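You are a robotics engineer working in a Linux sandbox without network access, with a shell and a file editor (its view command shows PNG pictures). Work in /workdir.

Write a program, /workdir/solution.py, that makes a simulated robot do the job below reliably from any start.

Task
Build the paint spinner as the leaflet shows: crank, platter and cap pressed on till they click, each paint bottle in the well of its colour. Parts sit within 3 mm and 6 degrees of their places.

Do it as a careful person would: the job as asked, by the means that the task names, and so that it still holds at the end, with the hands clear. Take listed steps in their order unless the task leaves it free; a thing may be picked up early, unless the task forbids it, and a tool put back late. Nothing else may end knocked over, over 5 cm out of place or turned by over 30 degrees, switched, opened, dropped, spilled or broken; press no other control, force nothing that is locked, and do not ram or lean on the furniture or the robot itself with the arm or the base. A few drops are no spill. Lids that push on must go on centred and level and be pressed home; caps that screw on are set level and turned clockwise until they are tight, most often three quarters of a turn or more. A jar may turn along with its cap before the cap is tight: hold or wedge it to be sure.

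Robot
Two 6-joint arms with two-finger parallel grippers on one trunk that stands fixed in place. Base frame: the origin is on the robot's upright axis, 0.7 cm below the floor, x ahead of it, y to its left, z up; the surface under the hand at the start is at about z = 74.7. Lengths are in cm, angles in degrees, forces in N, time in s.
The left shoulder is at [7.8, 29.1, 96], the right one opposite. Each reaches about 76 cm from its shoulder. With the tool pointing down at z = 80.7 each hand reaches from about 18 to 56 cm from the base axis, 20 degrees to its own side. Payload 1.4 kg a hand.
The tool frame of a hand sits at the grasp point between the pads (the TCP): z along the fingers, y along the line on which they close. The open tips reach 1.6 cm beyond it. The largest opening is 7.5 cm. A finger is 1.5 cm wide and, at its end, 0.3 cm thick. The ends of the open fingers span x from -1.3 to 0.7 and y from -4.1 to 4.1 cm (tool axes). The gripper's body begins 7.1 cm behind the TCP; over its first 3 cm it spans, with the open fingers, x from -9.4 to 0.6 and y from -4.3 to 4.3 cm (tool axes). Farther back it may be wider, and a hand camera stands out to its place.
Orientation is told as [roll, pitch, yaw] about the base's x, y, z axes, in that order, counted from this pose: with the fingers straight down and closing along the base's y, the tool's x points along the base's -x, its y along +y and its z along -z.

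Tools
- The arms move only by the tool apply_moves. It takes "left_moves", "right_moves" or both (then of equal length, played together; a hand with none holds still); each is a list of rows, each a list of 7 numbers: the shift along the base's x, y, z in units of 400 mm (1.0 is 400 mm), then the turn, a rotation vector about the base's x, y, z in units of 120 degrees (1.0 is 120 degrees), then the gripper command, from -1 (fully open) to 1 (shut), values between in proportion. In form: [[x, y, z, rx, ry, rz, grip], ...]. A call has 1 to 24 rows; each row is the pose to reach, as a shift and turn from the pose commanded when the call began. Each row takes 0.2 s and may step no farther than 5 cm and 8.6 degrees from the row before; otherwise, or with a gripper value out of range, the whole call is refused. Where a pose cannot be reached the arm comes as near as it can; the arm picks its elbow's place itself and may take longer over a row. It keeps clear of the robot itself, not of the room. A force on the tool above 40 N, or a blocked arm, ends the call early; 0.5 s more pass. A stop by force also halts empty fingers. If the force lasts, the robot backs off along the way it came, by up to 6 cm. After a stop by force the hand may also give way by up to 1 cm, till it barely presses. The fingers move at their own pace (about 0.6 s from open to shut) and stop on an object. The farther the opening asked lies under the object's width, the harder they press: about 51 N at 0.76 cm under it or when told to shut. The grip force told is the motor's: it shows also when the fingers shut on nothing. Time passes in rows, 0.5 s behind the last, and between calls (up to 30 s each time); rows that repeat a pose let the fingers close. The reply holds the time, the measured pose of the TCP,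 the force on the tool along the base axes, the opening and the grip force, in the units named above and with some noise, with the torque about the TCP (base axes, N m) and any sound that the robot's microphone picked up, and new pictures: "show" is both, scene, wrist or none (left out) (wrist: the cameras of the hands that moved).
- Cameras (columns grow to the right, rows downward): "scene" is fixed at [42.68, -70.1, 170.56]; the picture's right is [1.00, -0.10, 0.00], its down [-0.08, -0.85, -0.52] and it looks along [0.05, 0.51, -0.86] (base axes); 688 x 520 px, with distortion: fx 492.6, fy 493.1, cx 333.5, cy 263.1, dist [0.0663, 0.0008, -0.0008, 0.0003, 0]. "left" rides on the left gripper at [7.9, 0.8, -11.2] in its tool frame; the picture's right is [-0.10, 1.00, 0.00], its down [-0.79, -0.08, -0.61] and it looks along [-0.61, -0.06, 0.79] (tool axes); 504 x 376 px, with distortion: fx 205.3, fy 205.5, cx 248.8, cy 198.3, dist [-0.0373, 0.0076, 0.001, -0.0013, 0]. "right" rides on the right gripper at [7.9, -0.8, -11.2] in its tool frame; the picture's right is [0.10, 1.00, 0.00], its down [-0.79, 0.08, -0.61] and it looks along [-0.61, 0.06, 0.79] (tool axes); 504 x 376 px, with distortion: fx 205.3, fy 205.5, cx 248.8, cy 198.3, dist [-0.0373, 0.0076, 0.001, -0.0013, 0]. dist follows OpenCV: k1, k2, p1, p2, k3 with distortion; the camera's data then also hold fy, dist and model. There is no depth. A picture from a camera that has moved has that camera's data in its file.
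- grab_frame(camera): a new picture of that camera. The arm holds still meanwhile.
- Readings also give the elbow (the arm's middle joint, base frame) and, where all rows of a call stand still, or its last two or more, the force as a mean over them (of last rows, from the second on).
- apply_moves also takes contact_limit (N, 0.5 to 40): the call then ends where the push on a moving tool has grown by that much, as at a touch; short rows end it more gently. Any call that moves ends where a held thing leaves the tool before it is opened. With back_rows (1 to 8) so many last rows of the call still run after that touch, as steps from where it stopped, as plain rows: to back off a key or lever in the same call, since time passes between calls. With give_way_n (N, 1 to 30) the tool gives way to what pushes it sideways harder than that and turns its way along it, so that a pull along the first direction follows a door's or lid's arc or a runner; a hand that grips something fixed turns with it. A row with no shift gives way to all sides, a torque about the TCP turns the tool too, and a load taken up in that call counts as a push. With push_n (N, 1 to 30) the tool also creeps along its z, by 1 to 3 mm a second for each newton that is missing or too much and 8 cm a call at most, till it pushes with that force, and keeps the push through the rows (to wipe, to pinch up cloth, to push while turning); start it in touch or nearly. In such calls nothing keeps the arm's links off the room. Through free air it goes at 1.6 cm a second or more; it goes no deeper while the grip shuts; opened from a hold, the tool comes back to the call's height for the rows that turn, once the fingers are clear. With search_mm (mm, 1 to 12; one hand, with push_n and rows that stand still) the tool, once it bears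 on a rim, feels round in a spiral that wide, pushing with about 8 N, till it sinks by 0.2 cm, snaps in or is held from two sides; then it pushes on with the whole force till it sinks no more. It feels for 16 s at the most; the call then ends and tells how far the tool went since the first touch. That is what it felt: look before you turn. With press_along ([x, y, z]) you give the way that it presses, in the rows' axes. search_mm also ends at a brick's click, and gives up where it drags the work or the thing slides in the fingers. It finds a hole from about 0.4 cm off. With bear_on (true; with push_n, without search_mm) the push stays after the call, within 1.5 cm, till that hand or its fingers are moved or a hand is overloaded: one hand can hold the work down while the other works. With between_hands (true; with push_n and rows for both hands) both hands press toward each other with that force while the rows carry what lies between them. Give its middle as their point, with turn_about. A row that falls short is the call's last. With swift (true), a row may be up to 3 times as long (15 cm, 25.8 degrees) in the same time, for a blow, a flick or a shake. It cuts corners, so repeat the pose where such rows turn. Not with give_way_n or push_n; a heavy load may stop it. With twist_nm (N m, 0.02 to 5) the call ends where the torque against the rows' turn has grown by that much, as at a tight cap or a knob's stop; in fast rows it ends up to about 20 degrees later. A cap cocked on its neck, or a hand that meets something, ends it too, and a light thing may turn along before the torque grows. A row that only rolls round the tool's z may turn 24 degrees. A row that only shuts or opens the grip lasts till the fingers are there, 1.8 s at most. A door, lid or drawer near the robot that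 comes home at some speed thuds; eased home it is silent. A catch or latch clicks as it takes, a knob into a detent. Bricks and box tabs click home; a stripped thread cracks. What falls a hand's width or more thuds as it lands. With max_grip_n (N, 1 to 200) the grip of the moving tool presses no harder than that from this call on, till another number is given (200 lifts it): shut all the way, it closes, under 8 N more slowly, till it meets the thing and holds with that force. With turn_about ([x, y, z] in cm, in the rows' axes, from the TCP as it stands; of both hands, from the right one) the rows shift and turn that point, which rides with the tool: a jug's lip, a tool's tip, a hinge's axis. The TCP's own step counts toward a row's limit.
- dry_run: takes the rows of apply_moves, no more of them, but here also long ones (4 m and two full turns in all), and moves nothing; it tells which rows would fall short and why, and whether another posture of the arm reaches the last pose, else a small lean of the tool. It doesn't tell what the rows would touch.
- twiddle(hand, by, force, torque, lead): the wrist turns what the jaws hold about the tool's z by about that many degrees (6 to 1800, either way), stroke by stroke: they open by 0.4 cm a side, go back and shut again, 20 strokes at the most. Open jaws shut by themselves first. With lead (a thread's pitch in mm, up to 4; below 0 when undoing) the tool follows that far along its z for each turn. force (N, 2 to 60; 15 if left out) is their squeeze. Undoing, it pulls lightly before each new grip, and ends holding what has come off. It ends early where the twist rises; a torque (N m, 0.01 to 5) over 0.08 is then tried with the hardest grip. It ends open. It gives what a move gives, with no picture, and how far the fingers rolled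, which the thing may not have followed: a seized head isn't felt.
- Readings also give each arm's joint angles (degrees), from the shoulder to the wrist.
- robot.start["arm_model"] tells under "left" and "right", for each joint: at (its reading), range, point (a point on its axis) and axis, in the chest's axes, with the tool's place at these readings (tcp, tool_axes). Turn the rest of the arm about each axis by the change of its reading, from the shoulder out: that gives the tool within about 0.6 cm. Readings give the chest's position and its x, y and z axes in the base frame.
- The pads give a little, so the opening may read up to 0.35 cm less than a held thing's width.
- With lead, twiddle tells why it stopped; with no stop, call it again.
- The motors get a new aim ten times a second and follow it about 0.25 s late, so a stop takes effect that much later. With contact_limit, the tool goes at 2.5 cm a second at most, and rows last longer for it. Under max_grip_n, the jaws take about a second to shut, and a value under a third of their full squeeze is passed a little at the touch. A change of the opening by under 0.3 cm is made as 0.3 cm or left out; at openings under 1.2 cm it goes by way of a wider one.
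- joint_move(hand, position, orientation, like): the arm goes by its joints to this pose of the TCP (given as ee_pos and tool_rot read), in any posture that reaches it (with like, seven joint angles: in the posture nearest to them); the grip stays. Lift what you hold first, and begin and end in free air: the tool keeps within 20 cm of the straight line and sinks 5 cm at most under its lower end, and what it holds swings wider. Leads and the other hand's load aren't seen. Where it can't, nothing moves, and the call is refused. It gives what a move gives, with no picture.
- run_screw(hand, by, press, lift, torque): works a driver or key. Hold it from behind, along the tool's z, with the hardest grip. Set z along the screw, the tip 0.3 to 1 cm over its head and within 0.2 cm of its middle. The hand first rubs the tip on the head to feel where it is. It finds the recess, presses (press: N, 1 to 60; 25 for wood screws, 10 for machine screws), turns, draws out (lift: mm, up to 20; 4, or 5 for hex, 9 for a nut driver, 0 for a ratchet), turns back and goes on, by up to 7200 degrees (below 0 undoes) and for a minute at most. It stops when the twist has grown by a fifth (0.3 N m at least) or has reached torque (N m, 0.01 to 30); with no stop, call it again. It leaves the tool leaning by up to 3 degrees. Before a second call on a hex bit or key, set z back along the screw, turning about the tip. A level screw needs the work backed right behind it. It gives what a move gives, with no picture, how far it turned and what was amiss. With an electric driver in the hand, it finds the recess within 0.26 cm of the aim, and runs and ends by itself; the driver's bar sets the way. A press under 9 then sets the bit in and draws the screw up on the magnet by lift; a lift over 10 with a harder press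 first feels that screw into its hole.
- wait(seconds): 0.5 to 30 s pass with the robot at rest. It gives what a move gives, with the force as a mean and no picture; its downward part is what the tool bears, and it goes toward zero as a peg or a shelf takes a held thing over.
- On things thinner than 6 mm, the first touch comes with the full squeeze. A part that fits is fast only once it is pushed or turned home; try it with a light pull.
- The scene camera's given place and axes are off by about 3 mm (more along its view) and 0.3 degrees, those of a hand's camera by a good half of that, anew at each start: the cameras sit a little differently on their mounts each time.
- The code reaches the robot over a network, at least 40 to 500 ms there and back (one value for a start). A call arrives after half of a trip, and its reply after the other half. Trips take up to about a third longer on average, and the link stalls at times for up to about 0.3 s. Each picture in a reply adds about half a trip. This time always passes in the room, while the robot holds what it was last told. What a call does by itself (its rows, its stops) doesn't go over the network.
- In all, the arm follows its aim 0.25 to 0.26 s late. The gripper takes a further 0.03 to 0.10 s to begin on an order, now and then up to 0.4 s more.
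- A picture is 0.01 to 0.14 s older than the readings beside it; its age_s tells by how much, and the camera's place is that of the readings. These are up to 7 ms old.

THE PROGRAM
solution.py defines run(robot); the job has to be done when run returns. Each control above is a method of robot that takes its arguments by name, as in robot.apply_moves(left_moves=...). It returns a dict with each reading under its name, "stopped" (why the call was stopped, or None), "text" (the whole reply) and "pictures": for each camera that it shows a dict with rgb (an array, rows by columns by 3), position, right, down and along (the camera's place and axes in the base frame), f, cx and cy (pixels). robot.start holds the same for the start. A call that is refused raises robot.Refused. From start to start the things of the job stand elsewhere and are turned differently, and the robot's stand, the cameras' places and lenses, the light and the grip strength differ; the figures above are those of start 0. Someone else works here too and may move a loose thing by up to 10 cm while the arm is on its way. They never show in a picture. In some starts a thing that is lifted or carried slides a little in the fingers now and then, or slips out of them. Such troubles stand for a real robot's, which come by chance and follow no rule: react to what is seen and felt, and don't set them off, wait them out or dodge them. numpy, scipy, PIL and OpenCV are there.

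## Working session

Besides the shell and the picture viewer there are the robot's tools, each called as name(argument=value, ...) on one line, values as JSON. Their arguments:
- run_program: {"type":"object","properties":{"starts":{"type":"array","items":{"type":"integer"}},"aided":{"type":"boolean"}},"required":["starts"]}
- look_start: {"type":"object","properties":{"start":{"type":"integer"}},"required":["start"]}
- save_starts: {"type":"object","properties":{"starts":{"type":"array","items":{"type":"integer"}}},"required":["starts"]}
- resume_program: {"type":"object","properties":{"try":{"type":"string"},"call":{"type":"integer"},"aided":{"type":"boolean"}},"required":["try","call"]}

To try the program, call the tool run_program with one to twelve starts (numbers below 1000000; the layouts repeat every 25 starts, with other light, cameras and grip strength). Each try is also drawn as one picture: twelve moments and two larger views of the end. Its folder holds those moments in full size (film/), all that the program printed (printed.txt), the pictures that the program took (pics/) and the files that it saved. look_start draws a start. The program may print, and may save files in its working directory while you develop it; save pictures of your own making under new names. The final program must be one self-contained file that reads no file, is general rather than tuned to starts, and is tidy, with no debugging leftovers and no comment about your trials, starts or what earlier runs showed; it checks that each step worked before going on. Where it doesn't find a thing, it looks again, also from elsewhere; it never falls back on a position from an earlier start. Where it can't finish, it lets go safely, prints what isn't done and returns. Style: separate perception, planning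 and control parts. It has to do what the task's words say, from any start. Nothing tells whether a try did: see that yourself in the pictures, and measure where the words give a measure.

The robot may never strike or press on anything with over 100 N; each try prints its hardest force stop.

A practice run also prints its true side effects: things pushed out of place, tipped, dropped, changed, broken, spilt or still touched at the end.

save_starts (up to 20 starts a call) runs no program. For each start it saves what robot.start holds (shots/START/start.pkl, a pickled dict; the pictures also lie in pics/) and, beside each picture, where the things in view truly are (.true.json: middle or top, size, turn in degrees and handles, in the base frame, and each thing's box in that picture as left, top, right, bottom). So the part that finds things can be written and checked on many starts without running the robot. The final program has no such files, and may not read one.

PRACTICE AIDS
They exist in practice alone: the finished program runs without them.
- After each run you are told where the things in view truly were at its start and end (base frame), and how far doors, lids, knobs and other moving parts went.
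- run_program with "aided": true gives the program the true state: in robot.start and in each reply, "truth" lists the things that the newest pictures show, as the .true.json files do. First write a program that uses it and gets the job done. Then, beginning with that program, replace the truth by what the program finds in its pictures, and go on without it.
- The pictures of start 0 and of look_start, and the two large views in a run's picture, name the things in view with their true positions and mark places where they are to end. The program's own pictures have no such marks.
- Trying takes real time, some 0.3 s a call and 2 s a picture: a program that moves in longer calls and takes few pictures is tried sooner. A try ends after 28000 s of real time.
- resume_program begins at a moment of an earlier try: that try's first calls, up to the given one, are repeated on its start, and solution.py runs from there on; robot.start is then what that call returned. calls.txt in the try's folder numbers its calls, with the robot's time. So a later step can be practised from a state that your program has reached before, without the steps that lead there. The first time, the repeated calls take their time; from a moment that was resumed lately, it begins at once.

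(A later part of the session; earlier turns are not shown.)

```bash
cd /workdir && sed -n 1,560p solution.py
```

```text
"""Builds the paint spinner: gears, bridge, crank, guard, platter, card, cap, bottles."""
import contextlib
import itertools
import math

import cv2
import numpy as np
from scipy.optimize import least_squares
from scipy.spatial.transform import Rotation

# =====================================================================
# Geometry (cm, degrees; a pose is a 4 x 4 matrix)
# =====================================================================

EX, EY, EZ = np.eye(3)
DOWN = np.diag([-1.0, 1.0, -1.0])
HANDS = ("left", "right")


def vec(*values):
    return np.array(values, float)


def norm(v):
    return float(np.linalg.norm(v))


def unit(v):
    v = np.asarray(v, float)
    return v / np.maximum(np.linalg.norm(v, axis=-1, keepdims=True), 1e-12)


def rot(rotvec):
    """Rotation matrix of a rotation vector in degrees."""
    return cv2.Rodrigues(np.radians(np.asarray(rotvec, float)))[0]


def rotvec_of(matrix):
    return Rotation.from_matrix(matrix[:3, :3]).as_rotvec(degrees=True)


def pose(rotation=None, position=None):
    out = np.eye(4)
    if rotation is not None:
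        out[:3, :3] = rotation
    if position is not None:
        out[:3, 3] = position
    return out


def spun(angle):
    return pose(rot(EZ * angle))


def inv(frame):
    return pose(frame[:3, :3].T, -frame[:3, :3].T @ frame[:3, 3])


def apply(frame, points):
    return np.asarray(points, float) @ frame[:3, :3].T + frame[:3, 3]


def shifted(frame, offset):
    return pose(frame[:3, :3], frame[:3, 3] + offset)


def turned(frame, rotvec, about):
    """The frame turned about a point, all in base axes."""
    r = rot(rotvec)
    return pose(r @ frame[:3, :3], r @ (frame[:3, 3] - about) + about)


def difference(a, b):
    """Shift and rotation vector, in base axes, that lead from pose a to pose b."""
    return b[:3, 3] - a[:3, 3], rotvec_of(b[:3, :3] @ a[:3, :3].T)


def blend(a, b, share):
    shift, turn = difference(a, b)
    return pose(rot(turn * share) @ a[:3, :3], a[:3, 3] + shift * share)


def angle_between(a, b):
    return math.degrees(math.atan2(norm(np.cross(a, b)), float(np.dot(a, b))))


def swing(a, b):
    """Shortest rotation vector that turns direction a into direction b."""
    return unit(np.cross(a, b)) * angle_between(a, b)


def heading(v):
    return math.degrees(math.atan2(v[1], v[0]))


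def levelled(frame, height):
    return shifted(spun(heading(frame[:3, 0])), vec(frame[0, 3], frame[1, 3], height))


def wrap(angle, period=360.0):
    return (angle + period / 2) % period - period / 2


# =====================================================================
# Arm kinematics
# =====================================================================

ARM_ROOT = {"left": vec(6, 30, 96), "right": vec(6, -30, 96)}
SHOULDER_OFFSET, UPPER_ARM, WRIST_DROP = 2.0, 26.4, 7.4
FOREARM, FOREARM_BEND = math.hypot(24.5, 6.0), math.degrees(math.atan2(6.0, 24.5))
WRIST_IN_TOOL = vec(-4.4, 0, -16.63)
JOINT_LOW = vec(-140, -88, 2, -88, -88, -118)
JOINT_HIGH = vec(140, 118, 175, 88, 88, 118)
LEAST_BEND = 9.0
TRUNK_FRONT, TRUNK_TOP, WRIST_ROOM = 17.5, 86.0, 4.6


def arm_points(hand, q):
    """Elbow, end of the forearm and tool pose at the joint angles q."""
    plane = rot(EZ * q[0])

    def link(length, lean):
        return plane @ vec(math.sin(math.radians(lean)), 0, math.cos(math.radians(lean))) * length

    elbow = ARM_ROOT[hand] + link(SHOULDER_OFFSET, 90) + link(UPPER_ARM, q[1])
    forearm = elbow + link(FOREARM, q[1] + q[2] - FOREARM_BEND)
    lean = q[1] + q[2] + q[3]
    r = plane @ rot(EY * (lean - 180)) @ rot(EX * q[4]) @ rot(EZ * q[5]) @ DOWN
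    return elbow, forearm, pose(r, forearm + link(WRIST_DROP, lean) - r @ WRIST_IN_TOOL)


def solve_joints(hand, tools, offsets=np.zeros(6)):
    """Joint readings for tool poses (..., 4, 4), and the degrees left to a straight elbow."""
    r = tools[..., :3, :3]
    wrist = tools[..., :3, 3] + r @ WRIST_IN_TOOL - ARM_ROOT[hand]
    turn = np.arctan2(wrist[..., 1], wrist[..., 0])
    m = r @ DOWN
    c, s = np.cos(turn)[..., None], np.sin(turn)[..., None]
    ahead, aside = c * m[..., 0, :] + s * m[..., 1, :], c * m[..., 1, :] - s * m[..., 0, :]
    lean = np.arctan2(ahead[..., 2], m[..., 2, 2]) + np.pi
    side = -np.arcsin(np.clip(aside[..., 2], -1, 1))
    roll = np.arctan2(aside[..., 0], aside[..., 1])
    out = np.hypot(wrist[..., 0], wrist[..., 1]) - SHOULDER_OFFSET - WRIST_DROP * np.sin(lean)
    up = wrist[..., 2] - WRIST_DROP * np.cos(lean)
    cosine = (out ** 2 + up ** 2 - UPPER_ARM ** 2 - FOREARM ** 2) / (2 * UPPER_ARM * FOREARM)
    least = math.radians(LEAST_BEND + max(offsets[2], 0))
    bend = np.arccos(np.clip(cosine, -1, math.cos(least)))
    shoulder = np.arctan2(out, up) - np.arctan2(FOREARM * np.sin(bend), UPPER_ARM + FOREARM * np.cos(bend))
    elbow = bend + math.radians(FOREARM_BEND)
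    q = np.degrees(np.stack([turn, shoulder, elbow, lean - shoulder - elbow, side, roll], -1)) - offsets
    return q, np.degrees(bend - least)


def wrist_room(hand, q):
    """How much nearer to the trunk the robot lets the end of its forearm come, at joint angles (..., 6)."""
    turn, upper, lower = np.radians([q[..., 0], q[..., 1], q[..., 1] + q[..., 2] - FOREARM_BEND])
    ahead = ARM_ROOT[hand][0] + np.cos(turn) * (SHOULDER_OFFSET + UPPER_ARM * np.sin(upper) + FOREARM * np.sin(lower))
    height = ARM_ROOT[hand][2] + UPPER_ARM * np.cos(upper) + FOREARM * np.cos(lower)
    return np.hypot(np.maximum(ahead - TRUNK_FRONT, 0), np.maximum(height - TRUNK_TOP, 0)) - WRIST_ROOM


def tool_rotation(yaw, lean, roll=0.0):
    """Fingers down, leaning ahead by lean, that lean pointing along the heading yaw."""
    return rot(EZ * yaw) @ rot(EX * roll) @ rot(-EY * lean) @ DOWN


class ArmModel:
    """Where a hand and its camera truly are at given readings.

    The errors are six joint offsets, a shift of the shoulder and a shift of the tool.
    """

    def __init__(self, hand, mount):
        self.hand, self.mount, self.errors = hand, mount, np.zeros(12)

    def tool_at(self, q, errors=None):
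        errors = self.errors if errors is None else errors
        return shifted(arm_points(self.hand, q + errors[:6])[2] @ pose(None, errors[9:]), errors[6:9])

    def joints_for(self, tools):
        """Joint readings for true tool poses, and the degrees left to the nearest limit."""
        ideal = pose(None, -self.errors[6:9]) @ tools @ pose(None, -self.errors[9:])
        q, bend = solve_joints(self.hand, ideal, self.errors[:6])
        bend = np.minimum(bend, solve_joints(self.hand, tools)[1])
        return q, np.min([np.minimum(q - JOINT_LOW, JOINT_HIGH - q).min(-1), 0.7 * bend, 6 * wrist_room(self.hand, q)], axis=0)

    def outward(self, point):
        """The level vector from the shoulder to a point."""
        return (point - ARM_ROOT[self.hand]) * (1, 1, 0)

# =====================================================================
# Colours
# =====================================================================

# Hue families as strokes (from, to, width) in (log red/green, log blue/green), table top = (0, 0).
HUES = {
    "table": ((-0.02, 0.01), (0.015, -0.04), 0.03),
    "grey": ((0.085, 0.09), (0.125, 0.01), 0.03),
    "wood": ((0.26, -0.14), (0.39, -0.42), 0.045),
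    "red": ((0.65, 0.05), (1.5, -0.15), 0.09),
    "orange": ((0.6, -0.28), (0.85, -0.9), 0.055),
    "yellow": ((0.25, -0.6), (0.33, -2.2), 0.06),
    "green": ((-0.22, -0.18), (-0.9, -0.7), 0.06),
    "blue": ((-0.12, 0.42), (-1.1, 0.95), 0.09),
    "purple": ((0.24, 0.32), (0.55, 0.9), 0.06),
}
HUE_OF = {"white": "grey", "black": "grey", "steel": "grey", "brass": "yellow"}
COLOURS = ("table", "wood", "red", "orange", "yellow", "green", "blue", "purple", "white", "black", "steel", "brass")
COLOUR_INDEX = {name: k for k, name in enumerate(COLOURS)}
ROUGH_TABLE_Z = 74.7
GREY_DISCOUNT = 0.6
EDGE_BIAS = 0.1


# =====================================================================
# Shapes: every thing is a few solids, each lofted through a closed loop of rings
# =====================================================================

def circle(count):
    a = np.arange(count) * 2 * np.pi / count
    return np.stack([np.cos(a), np.sin(a)], 1) * (1 + 3.3 / count ** 2)


def ring(outline, z):
    return np.column_stack([outline, np.full(len(outline), float(z))])


def lathe(profile, at=(0, 0), count=24):
    """Solid of revolution; the profile (radius, height) runs bottom, outside, top, inside."""
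    return np.array([ring(circle(count) * radius + at, z) for radius, z in profile])


def rod(radius, low, high, at=(0, 0), bevel=0.0, count=24):
    top = [(radius, high - bevel), (radius - bevel, high)] if bevel else [(radius, high)]
    return lathe([(0, low), (radius, low)] + top + [(0, high)], at, count)


def tube(inner, outer, low, high, at=(0, 0), count=24):
    return lathe([(inner, low), (outer, low), (outer, high), (inner, high)], at, count)


def loft(rings):
    return np.array([rings[0] * 0 + rings[0].mean(0), *rings, rings[-1] * 0 + rings[-1].mean(0)])


def prism(outline, low, high):
    return loft([ring(outline, low), ring(outline, high)])


def oblong(half_x, half_y, at=(0, 0), corner=0.0):
    points = []
    for k, (sx, sy) in enumerate(((1, 1), (-1, 1), (-1, -1), (1, -1))):
        for a in np.radians(np.linspace(0, 90, 4 if corner else 1) + 90 * k):
            points.append((sx * (half_x - corner) + corner * np.cos(a), sy * (half_y - corner) + corner * np.sin(a)))
    return np.array(points) + at


def toothed(count, flank):
    """Gear outline with a tooth on +x; flank lists (radius, half width) from root to tip."""
    side = [(radius, math.asin(half / radius)) for radius, half in flank]
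    tooth = [(radius, -a) for radius, a in side] + side[::-1]
    return np.array([(radius * math.cos(a + 2 * np.pi * k / count), radius * math.sin(a + 2 * np.pi * k / count))
                     for k in range(count) for radius, a in tooth])


def holed_plate(x0, x1, half_y, high, hole_x, radius):
    corners = np.array([(x1, -half_y), (x1, half_y), (x0, half_y), (x0, -half_y)])
    outer = np.concatenate([np.linspace(corners[k], corners[(k + 1) % 4], 5, endpoint=False) for k in range(4)])
    inner = circle(20) @ rot(EZ * 45)[:2, :2] * radius + (hole_x, 0)
    return np.array([ring(inner, 0), ring(outer, 0), ring(outer, high), ring(inner, high)])


class Shape:
    """Quad mesh made of (colour, solid) pairs."""

    def __init__(self, *solids):
        points, quads, edges, colours, self.spans = [], [], [], [], []
        self.solids, first = solids, 0
        for colour, rings in solids:
            here = first + np.arange(rings.shape[0] * rings.shape[1]).reshape(rings.shape[:2])
            round_, up = np.roll(here, -1, 1), np.roll(here, -1, 0)
            points.append(rings.reshape(-1, 3))
            quads.append(np.stack([here, round_, np.roll(up, -1, 1), up], -1).reshape(-1, 4))
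            edges.append(np.stack([here, round_, here, np.roll(here, 1, 0)], -1).reshape(-1, 4))
            edges.append(np.stack([up, here, here, np.roll(here, 1, 1)], -1).reshape(-1, 4))
            colours.append(np.full(here.size, COLOUR_INDEX[colour]))
            self.spans.append((first, first + here.size))
            first += here.size
        self.points, self.quads = np.concatenate(points), np.concatenate(quads)
        self.edges, self.colours = np.concatenate(edges), np.concatenate(colours)
        self.middle = (self.points.min(0) + self.points.max(0)) / 2
        self.radius = float(np.linalg.norm(self.points - self.middle, axis=1).max())
        self.hulls = []
        for a, b in self.spans:
            low, high = self.points[a:b].min(0), self.points[a:b].max(0)
            radii = np.linalg.norm((self.points[a:b] - (low + high) / 2)[:, :2], axis=1)
            self.hulls.append(((low + high) / 2, (high - low) / 2, radii.min(), radii.max()))

    def distance(self, points):
        """Rough distance of points (..., 3) from the shape: each solid counts as a box and a tube."""
        least = np.full(points.shape[:-1], np.inf)
        for middle, half, inner, outer in self.hulls:
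            x, y, z = np.moveaxis(abs(points - middle), -1, 0)
            radius = np.sqrt(x * x + y * y)
            aside = np.maximum(np.maximum(x - half[0], y - half[1]), np.maximum(radius - outer, inner - radius))
            above = z - half[2]
            least = np.minimum(least, np.where((aside > 0) & (above > 0), np.sqrt(aside ** 2 + above ** 2),
                                               np.maximum(aside, above)))
        return least


class Posed:
    """A shape as it stands before a camera: casts rays and gives its outline."""

    def __init__(self, shape, in_camera):
        self.shape = shape
        self.points = apply(in_camera, shape.points)
        corners = self.points[shape.quads]
        normals = np.cross(corners[:, 2] - corners[:, 0], corners[:, 3] - corners[:, 1])
        offsets = np.einsum("ij,ij->i", normals, corners.mean(1))
        self.front, self.back = offsets < -1e-9, offsets > 1e-9
        self.faces = np.flatnonzero(self.front)
        corners = corners[self.faces]
        self.fences = np.cross(corners, np.roll(corners, -1, 1)).transpose(1, 2, 0).astype(np.float32)
        self.planes = (normals[self.faces] / offsets[self.faces, None]).T.astype(np.float32)
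        self.cones = []
        for a, b in shape.spans:
            rays = unit(self.points[a:b])
            axis = unit(rays.min(0) + rays.max(0))
            least = float((rays @ axis).min())
            self.cones.append((axis, least if least > 0 else -1.0, *np.searchsorted(self.faces, (a, b))))

    def cast(self, rays):
        """Nearness (1 / distance, 0 for a miss) and colour of the first face on each unit ray."""
        nearness, colour = np.zeros(len(rays)), np.full(len(rays), -1)
        for axis, least, a, b in self.cones:
            chosen = np.flatnonzero(rays @ axis >= least)
            if a == b or not len(chosen):
                continue
            part = rays[chosen].astype(np.float32)
            inside = (part @ self.fences[:, :, a:b]).max(0) <= 1e-6
            near = np.where(inside, part @ self.planes[:, a:b], 0).max(1)
            wins = near > nearness[chosen]
            nearness[chosen[wins]] = near[wins]
            colour[chosen[wins]] = self.shape.colours[self.faces[a]]
        return nearness, colour

    def outline_edges(self):
        """Vertex pairs of the edges between front and back faces, wound like the front face."""
        e = self.shape.edges
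        return np.concatenate([e[self.front[e[:, 2]] & self.back[e[:, 3]]][:, :2],
                               e[self.back[e[:, 2]] & self.front[e[:, 3]]][:, 1::-1]])


def cast_all(bodies, rays):
    """Nearness, colour and index of the first of several posed shapes on each ray."""
    nearness, colour, owner = np.zeros(len(rays)), np.full(len(rays), -1), np.full(len(rays), -1)
    for k, body in enumerate(bodies):
        near, hue = body.cast(rays)
        wins = near > nearness
        nearness[wins], colour[wins], owner[wins] = near[wins], hue[wins], k
    return nearness, colour, owner



# =====================================================================
# The kit and the hand (a thing's frame is at its bottom centre, z up)
# =====================================================================

BASE, BRIDGE, CRANK, GUARD = "spinner base", "gear bridge", "orange crank", "splash guard"
PLATTER, CARD, CAP = "black platter", "round card", "purple cap"
GEARS = ("red gear", "yellow gear", "blue gear")
BOTTLES = ("blue paint bottle", "yellow paint bottle", "red paint bottle")
BOARDS = {"gear board": (BRIDGE, vec(0, -0.5, 0)), "bowl board": (CARD, vec(6.8, -6, 0))}
PARTS = (*GEARS, BRIDGE, CRANK, GUARD, PLATTER, CARD, CAP, *BOTTLES)

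DECK, WELL_TOP, BOARD_TOP = 2.0, 3.62, 0.8
AXLE_Y, WELL_Y = 2.52, -6.2
AXLE_X = {"red": -6.0, "yellow": -1.445, "blue": 5.5}
AXLE_TOP = {"red": 6.1, "yellow": 4.5, "blue": 6.1}
WELL_X = {"red": 1.0, "yellow": 6.0, "blue": 11.0}
POST_X, POST_TOP = (-10.0, 11.62), 4.98
TEETH = {"red gear": 10, "yellow gear": 20, "blue gear": 26}
COLLAR_X, KNOB_X = -6.83, 2.92

# Where the foot of each part belongs on the base.
SEATS = {
    **{name: vec(AXLE_X[name.split()[0]], AXLE_Y, 2.1) for name in GEARS},
    BRIDGE: vec(np.mean(POST_X), AXLE_Y, POST_TOP),
    CRANK: vec(AXLE_X["blue"], AXLE_Y, 6.45),
    **{name: vec(AXLE_X["red"], AXLE_Y, z) for name, z in ((GUARD, 5.55), (PLATTER, 7.35), (CARD, 9.15), (CAP, 9.3))},
    **{name: vec(WELL_X[name.split()[0]], WELL_Y, DECK) for name in BOTTLES},
}


def base_shape():
    solids = [("wood", loft([ring(oblong(13.985 - cut, 8.968 - cut, corner=1.41 - cut), z)
                             for cut, z in ((0.1, 0.23), (0, 0.33), (0, DECK - 0.095), (0.095, DECK))]))]
    for colour, x in AXLE_X.items():
        solids += [("steel", rod(0.295, DECK, AXLE_TOP[colour], (x, AXLE_Y), 0.08, 12)),
                   ("brass", rod(0.647, DECK, DECK + 0.1, (x, AXLE_Y), count=12)),
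                   (colour, tube(1.632, 1.932, DECK, WELL_TOP, (WELL_X[colour], WELL_Y), 32))]
    for x in POST_X:
        solids += [("wood", prism(oblong(0.76, 1.95, (x, AXLE_Y)), DECK, POST_TOP)),
                   ("steel", rod(0.3, POST_TOP, POST_TOP + 0.7, (x, AXLE_Y), 0.1, 12))]
    return Shape(*solids)


def board_shape(half_x, pegs, blocks=()):
    return Shape(("wood", prism(oblong(half_x, 14), 0, BOARD_TOP)),
                 *[("wood", rod(radius, BOARD_TOP, top, (x, y), count=10)) for x, y, radius, top in pegs],
                 *[("wood", prism(oblong(a, b, (x, y)), BOARD_TOP, top)) for x, y, a, b, top in blocks])


def gear_shape(colour, flank, *shaft):
    return Shape((colour, prism(toothed(TEETH[colour + " gear"], flank), 0, 0.91)),
                 *[(colour, solid) for solid in shaft])


def bridge_shape():
    cuts, holes = (-12.2, -9, 0, 8, 12.2), ((-10.81, 0.443), (COLLAR_X, 0.972), (4.68, 0.972), (10.81, 0.443))
    collar = lathe([(0.972, 0.57), (1.4, 0.57), (1.4, 1.57), (1.2, 1.8), (0.972, 1.8)], (COLLAR_X, 0))
    return Shape(*[("green", holed_plate(cuts[k], cuts[k + 1], 2.48, 0.57, *hole)) for k, hole in enumerate(holes)],
                 ("green", collar))


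def crank_shape():
    return Shape(("orange", rod(1.094, 0, 1.97)),
                 ("orange", prism(oblong(KNOB_X / 2 + 0.79, 0.79, (KNOB_X / 2, 0), 0.78), 1.48, 1.93)),
                 ("orange", lathe([(0, 1.93), (0.708, 1.93), (0.838, 3.97), (0.493, 4.6), (0, 4.6)], (KNOB_X, 0))))


def guard_shape():
    return Shape(("white", tube(1.44, 6.4, 0, 0.3, count=48)),
                 ("white", lathe([(6.2, 0), (6.4, 0), (6.62, 0.33), (6.95, 4.6), (6.68, 4.6)], count=48)))


def platter_shape():
    return Shape(("black", rod(1.0, 0, 1.5)), ("black", rod(5.12, 1.5, 1.8, count=48)),
                 ("black", rod(0.58, 1.8, 3.6, bevel=0.1)))


def bottle_shape(colour):
    return Shape((colour, lathe([(0, 0), (1.4, 0), (1.51, 0.15), (1.51, 1.92), (0, 1.92)])),
                 ("white", rod(1.51, 1.92, 4.15)),
                 (colour, lathe([(0, 4.15), (1.51, 4.15), (1.51, 5.08), (0.83, 5.86), (0, 5.86)])),
                 ("white", rod(0.91, 5.86, 6.8)),
                 ("white", lathe([(0, 6.8), (0.43, 6.8), (0.19, 8.4), (0, 8.4)], count=12)))


class Kind:
    """A thing's shape, its telling colour, the turn that maps it on itself, and the ways it can rest."""

    def __init__(self, shape, colour, period, *tipped):
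        self.shape, self.colour, self.period = shape, colour, period
        self.round = period < 90
        self.anchor = shape.points[shape.colours == COLOUR_INDEX[colour]].mean(0)
        self.stances = [pose(rot(turn), -EZ * (shape.points @ rot(turn)[2]).min()) for turn in (EZ * 0, *tipped)]


KINDS = {
    BASE: Kind(base_shape(), "yellow", 360),
    "red gear": Kind(gear_shape("red", [(1.124, 0.243), (1.5, 0.202), (1.772, 0.078)],
                                rod(0.78, 0.91, 5.33), rod(0.58, 5.33, 6.6, bevel=0.1)), "red", 36, EY * 102),
    "yellow gear": Kind(gear_shape("yellow", [(2.619, 0.258), (3.0, 0.204), (3.27, 0.077)],
                                   rod(0.865, 0.91, 2.67)), "yellow", 18, EY * 144),
    "blue gear": Kind(gear_shape("blue", [(3.534, 0.259), (3.9, 0.2), (4.18, 0.086)],
                                 rod(0.878, 0.91, 4.33), rod(0.576, 4.33, 5.81, bevel=0.1)), "blue", 360 / 26, EY * 126),
    BRIDGE: Kind(bridge_shape(), "green", 360),
    CRANK: Kind(crank_shape(), "orange", 360, EX * 90, EX * -90),
    GUARD: Kind(guard_shape(), "white", 0),
    PLATTER: Kind(platter_shape(), "black", 0),
    CARD: Kind(Shape(("white", tube(0.955, 5.0, 0, 0.145, count=48))), "white", 0),
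    CAP: Kind(Shape(("purple", lathe([(0, 0), (1.365, 0), (1.202, 2.3), (0.893, 2.7), (0, 2.7)]))),
              "purple", 0, EY * 94, EY * 180),
    **{name: Kind(bottle_shape(name.split()[0]), name.split()[0], 0, EY * 90) for name in BOTTLES},
    "gear board": Kind(board_shape(13, [(-8.5, 9.5, 0.3, 2.2), (-1.3, 9, 0.3, 2.2), (7.3, 8.5, 0.3, 2.2), (-10, -9, 0.5, 1.8)],
                                   [(-6.9, -9, 0.5, 1, 2.2), (-9, -0.5, 1, 2, 2.0), (9, -0.5, 1, 2, 2.0)]), "wood", 360),
    "bowl board": Kind(board_shape(13.5, [(-6, -8, 0.7, 2.3), (6.8, 6.5, 0.7, 2.3), (6.8, -6, 1.5, 3.0), (6.8, -6, 0.45, 4.0)]),
                       "wood", 360),
}

# How high above the table a thing's foot is first sought, and how unsure that is.
RESTING_HEIGHT = {BASE: (0.0, 0.8), BRIDGE: (2.0, 0.8), CARD: (3.0, 1.0), **{board: (0.0, 0.2) for board in BOARDS}}

# A finger's cross sections from root to tip: z, x of the slanted edge, thickness, relief of the inner face.
FINGER = np.array([(-7, -9.4, 2.6, 0.3), (-5.5, -9.4, 2.45, 0.27), (-4, -6.5, 1.93, 0.21), (-2, -4.2, 1.12, 0.14),
                   (-1, -2.94, 0.712, 0.1), (0.3, -1.9, 0.506, 0.05), (1.6, -0.5, 0.274, 0.0)])
FINGER_EDGE, FINGER_TIP, FULL_OPENING = 0.6, 1.6, 7.5


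def fingers_shape(gap):
    def section(side, z, slant, thickness, relief):
        edge = FINGER_EDGE + relief / 6
        return ring(oblong((edge - slant) / 2, (thickness - relief) / 2,
                           ((edge + slant) / 2, side * (gap + thickness + relief) / 2)), z)

    return Shape(*[("black", loft([section(side, *row) for row in FINGER])) for side in (1, -1)])


PALM = Shape(("black", prism(oblong(5, 3.9, (-4.4, 0)), -14, -6.1)))


def hand_points(gap):
    """Points on the fingers, the gripper's body, the wrist and the camera, in the tool frame."""
    points = []
    for z in (1.6, 0.8, 0, -1, -2, -3.2, -4.4, -5.5):
        slant, thickness = (np.interp(z, FINGER[:, 0], FINGER[:, k]) for k in (1, 2))
        across = np.linspace(slant, FINGER_EDGE, math.ceil((FINGER_EDGE - slant) / 1.6) + 1)
        points += [(x, side * (gap / 2 + thickness), z) for x in across for side in (1, -1)]
        points += [(x, side * gap / 2, z) for x in (slant, FINGER_EDGE) for side in (1, -1)]
    points += [(x, y, z) for x in np.linspace(-9.4, 0.6, 5) for y in np.linspace(-4.3, 4.3, 5) for z in (-6.2, -8, -10)
               if z > -7 or abs(y) > 4 or abs(x + 4.4) > 4]
    points += [(x - 4.4, y, z) for x, y in circle(8) * 3.2 for z in (-13, -17, -21, -26)]
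    points += [(x, y, z) for x in (7.0, 10.2) for y in (-2.1, 0, 2.1) for z in (-10.5, -13.6)]
    points += [(x, 0, -12) for x in (2.5, 4.5)]
    return np.array(points, float)


# The wrist's motors, from its centre: ahead in the arm's plane, across that plane, and toward the forearm.
WRIST_MOTORS = np.array([(x, y, z) for y, z in circle(8) * 3.0 for x in (4.6, 7.1, 9.6)]
                        + [(x, y, z + WRIST_DROP) for x, z in circle(8) * 3.4 for y in (-4.5, 4.5)])


def wrist_points(hand, tools):
    """Points on the wrist's motors, which do not turn with the hand, for tool poses (n, 4, 4)."""
    q = np.radians(solve_joints(hand, tools)[0])
    turn, lean = q[:, :1], q[:, 1:4].sum(1, keepdims=True)
    outward = EX * np.cos(turn) + EY * np.sin(turn)
    axes = [EZ * np.sin(lean) - outward * np.cos(lean), np.cross(EZ, outward), -EZ * np.cos(lean) - outward * np.sin(lean)]
    return WRIST_MOTORS @ np.stack(axes, 1) + (tools[:, :3, 3] + tools[:, :3, :3] @ WRIST_IN_TOOL)[:, None]

# =====================================================================
# Perception: pictures, colours and outline fitting
# =====================================================================

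CHROMA_STEP, CHROMA_LOW, CHROMA_CELLS = 0.01, -2.2, 400


def chroma_table():
    """Chance of every hue family over a grid of (log red/green, log blue/green)."""
    axis = CHROMA_LOW + CHROMA_STEP * np.arange(CHROMA_CELLS)
    grid = np.stack(np.meshgrid(axis, axis, indexing="ij"), -1).reshape(-1, 2)
    weights = {}
    for name, (a, b, width) in HUES.items():
        along = np.subtract(b, a)
        share = np.clip((grid - a) @ along / (along @ along), 0, 1)
        off = np.linalg.norm(grid - a - share[:, None] * along, axis=1) / width
        weights[name] = (1 + off ** 2 / 4) ** -3.5
    total = sum(weights.values())
    return {name: (weight / total).astype(np.float32) for name, weight in weights.items()}


CHROMA = chroma_table()


def sample(image, pixels):
    return cv2.remap(image, pixels.astype(np.float32), None, cv2.INTER_LINEAR, borderMode=cv2.BORDER_REPLICATE)
```

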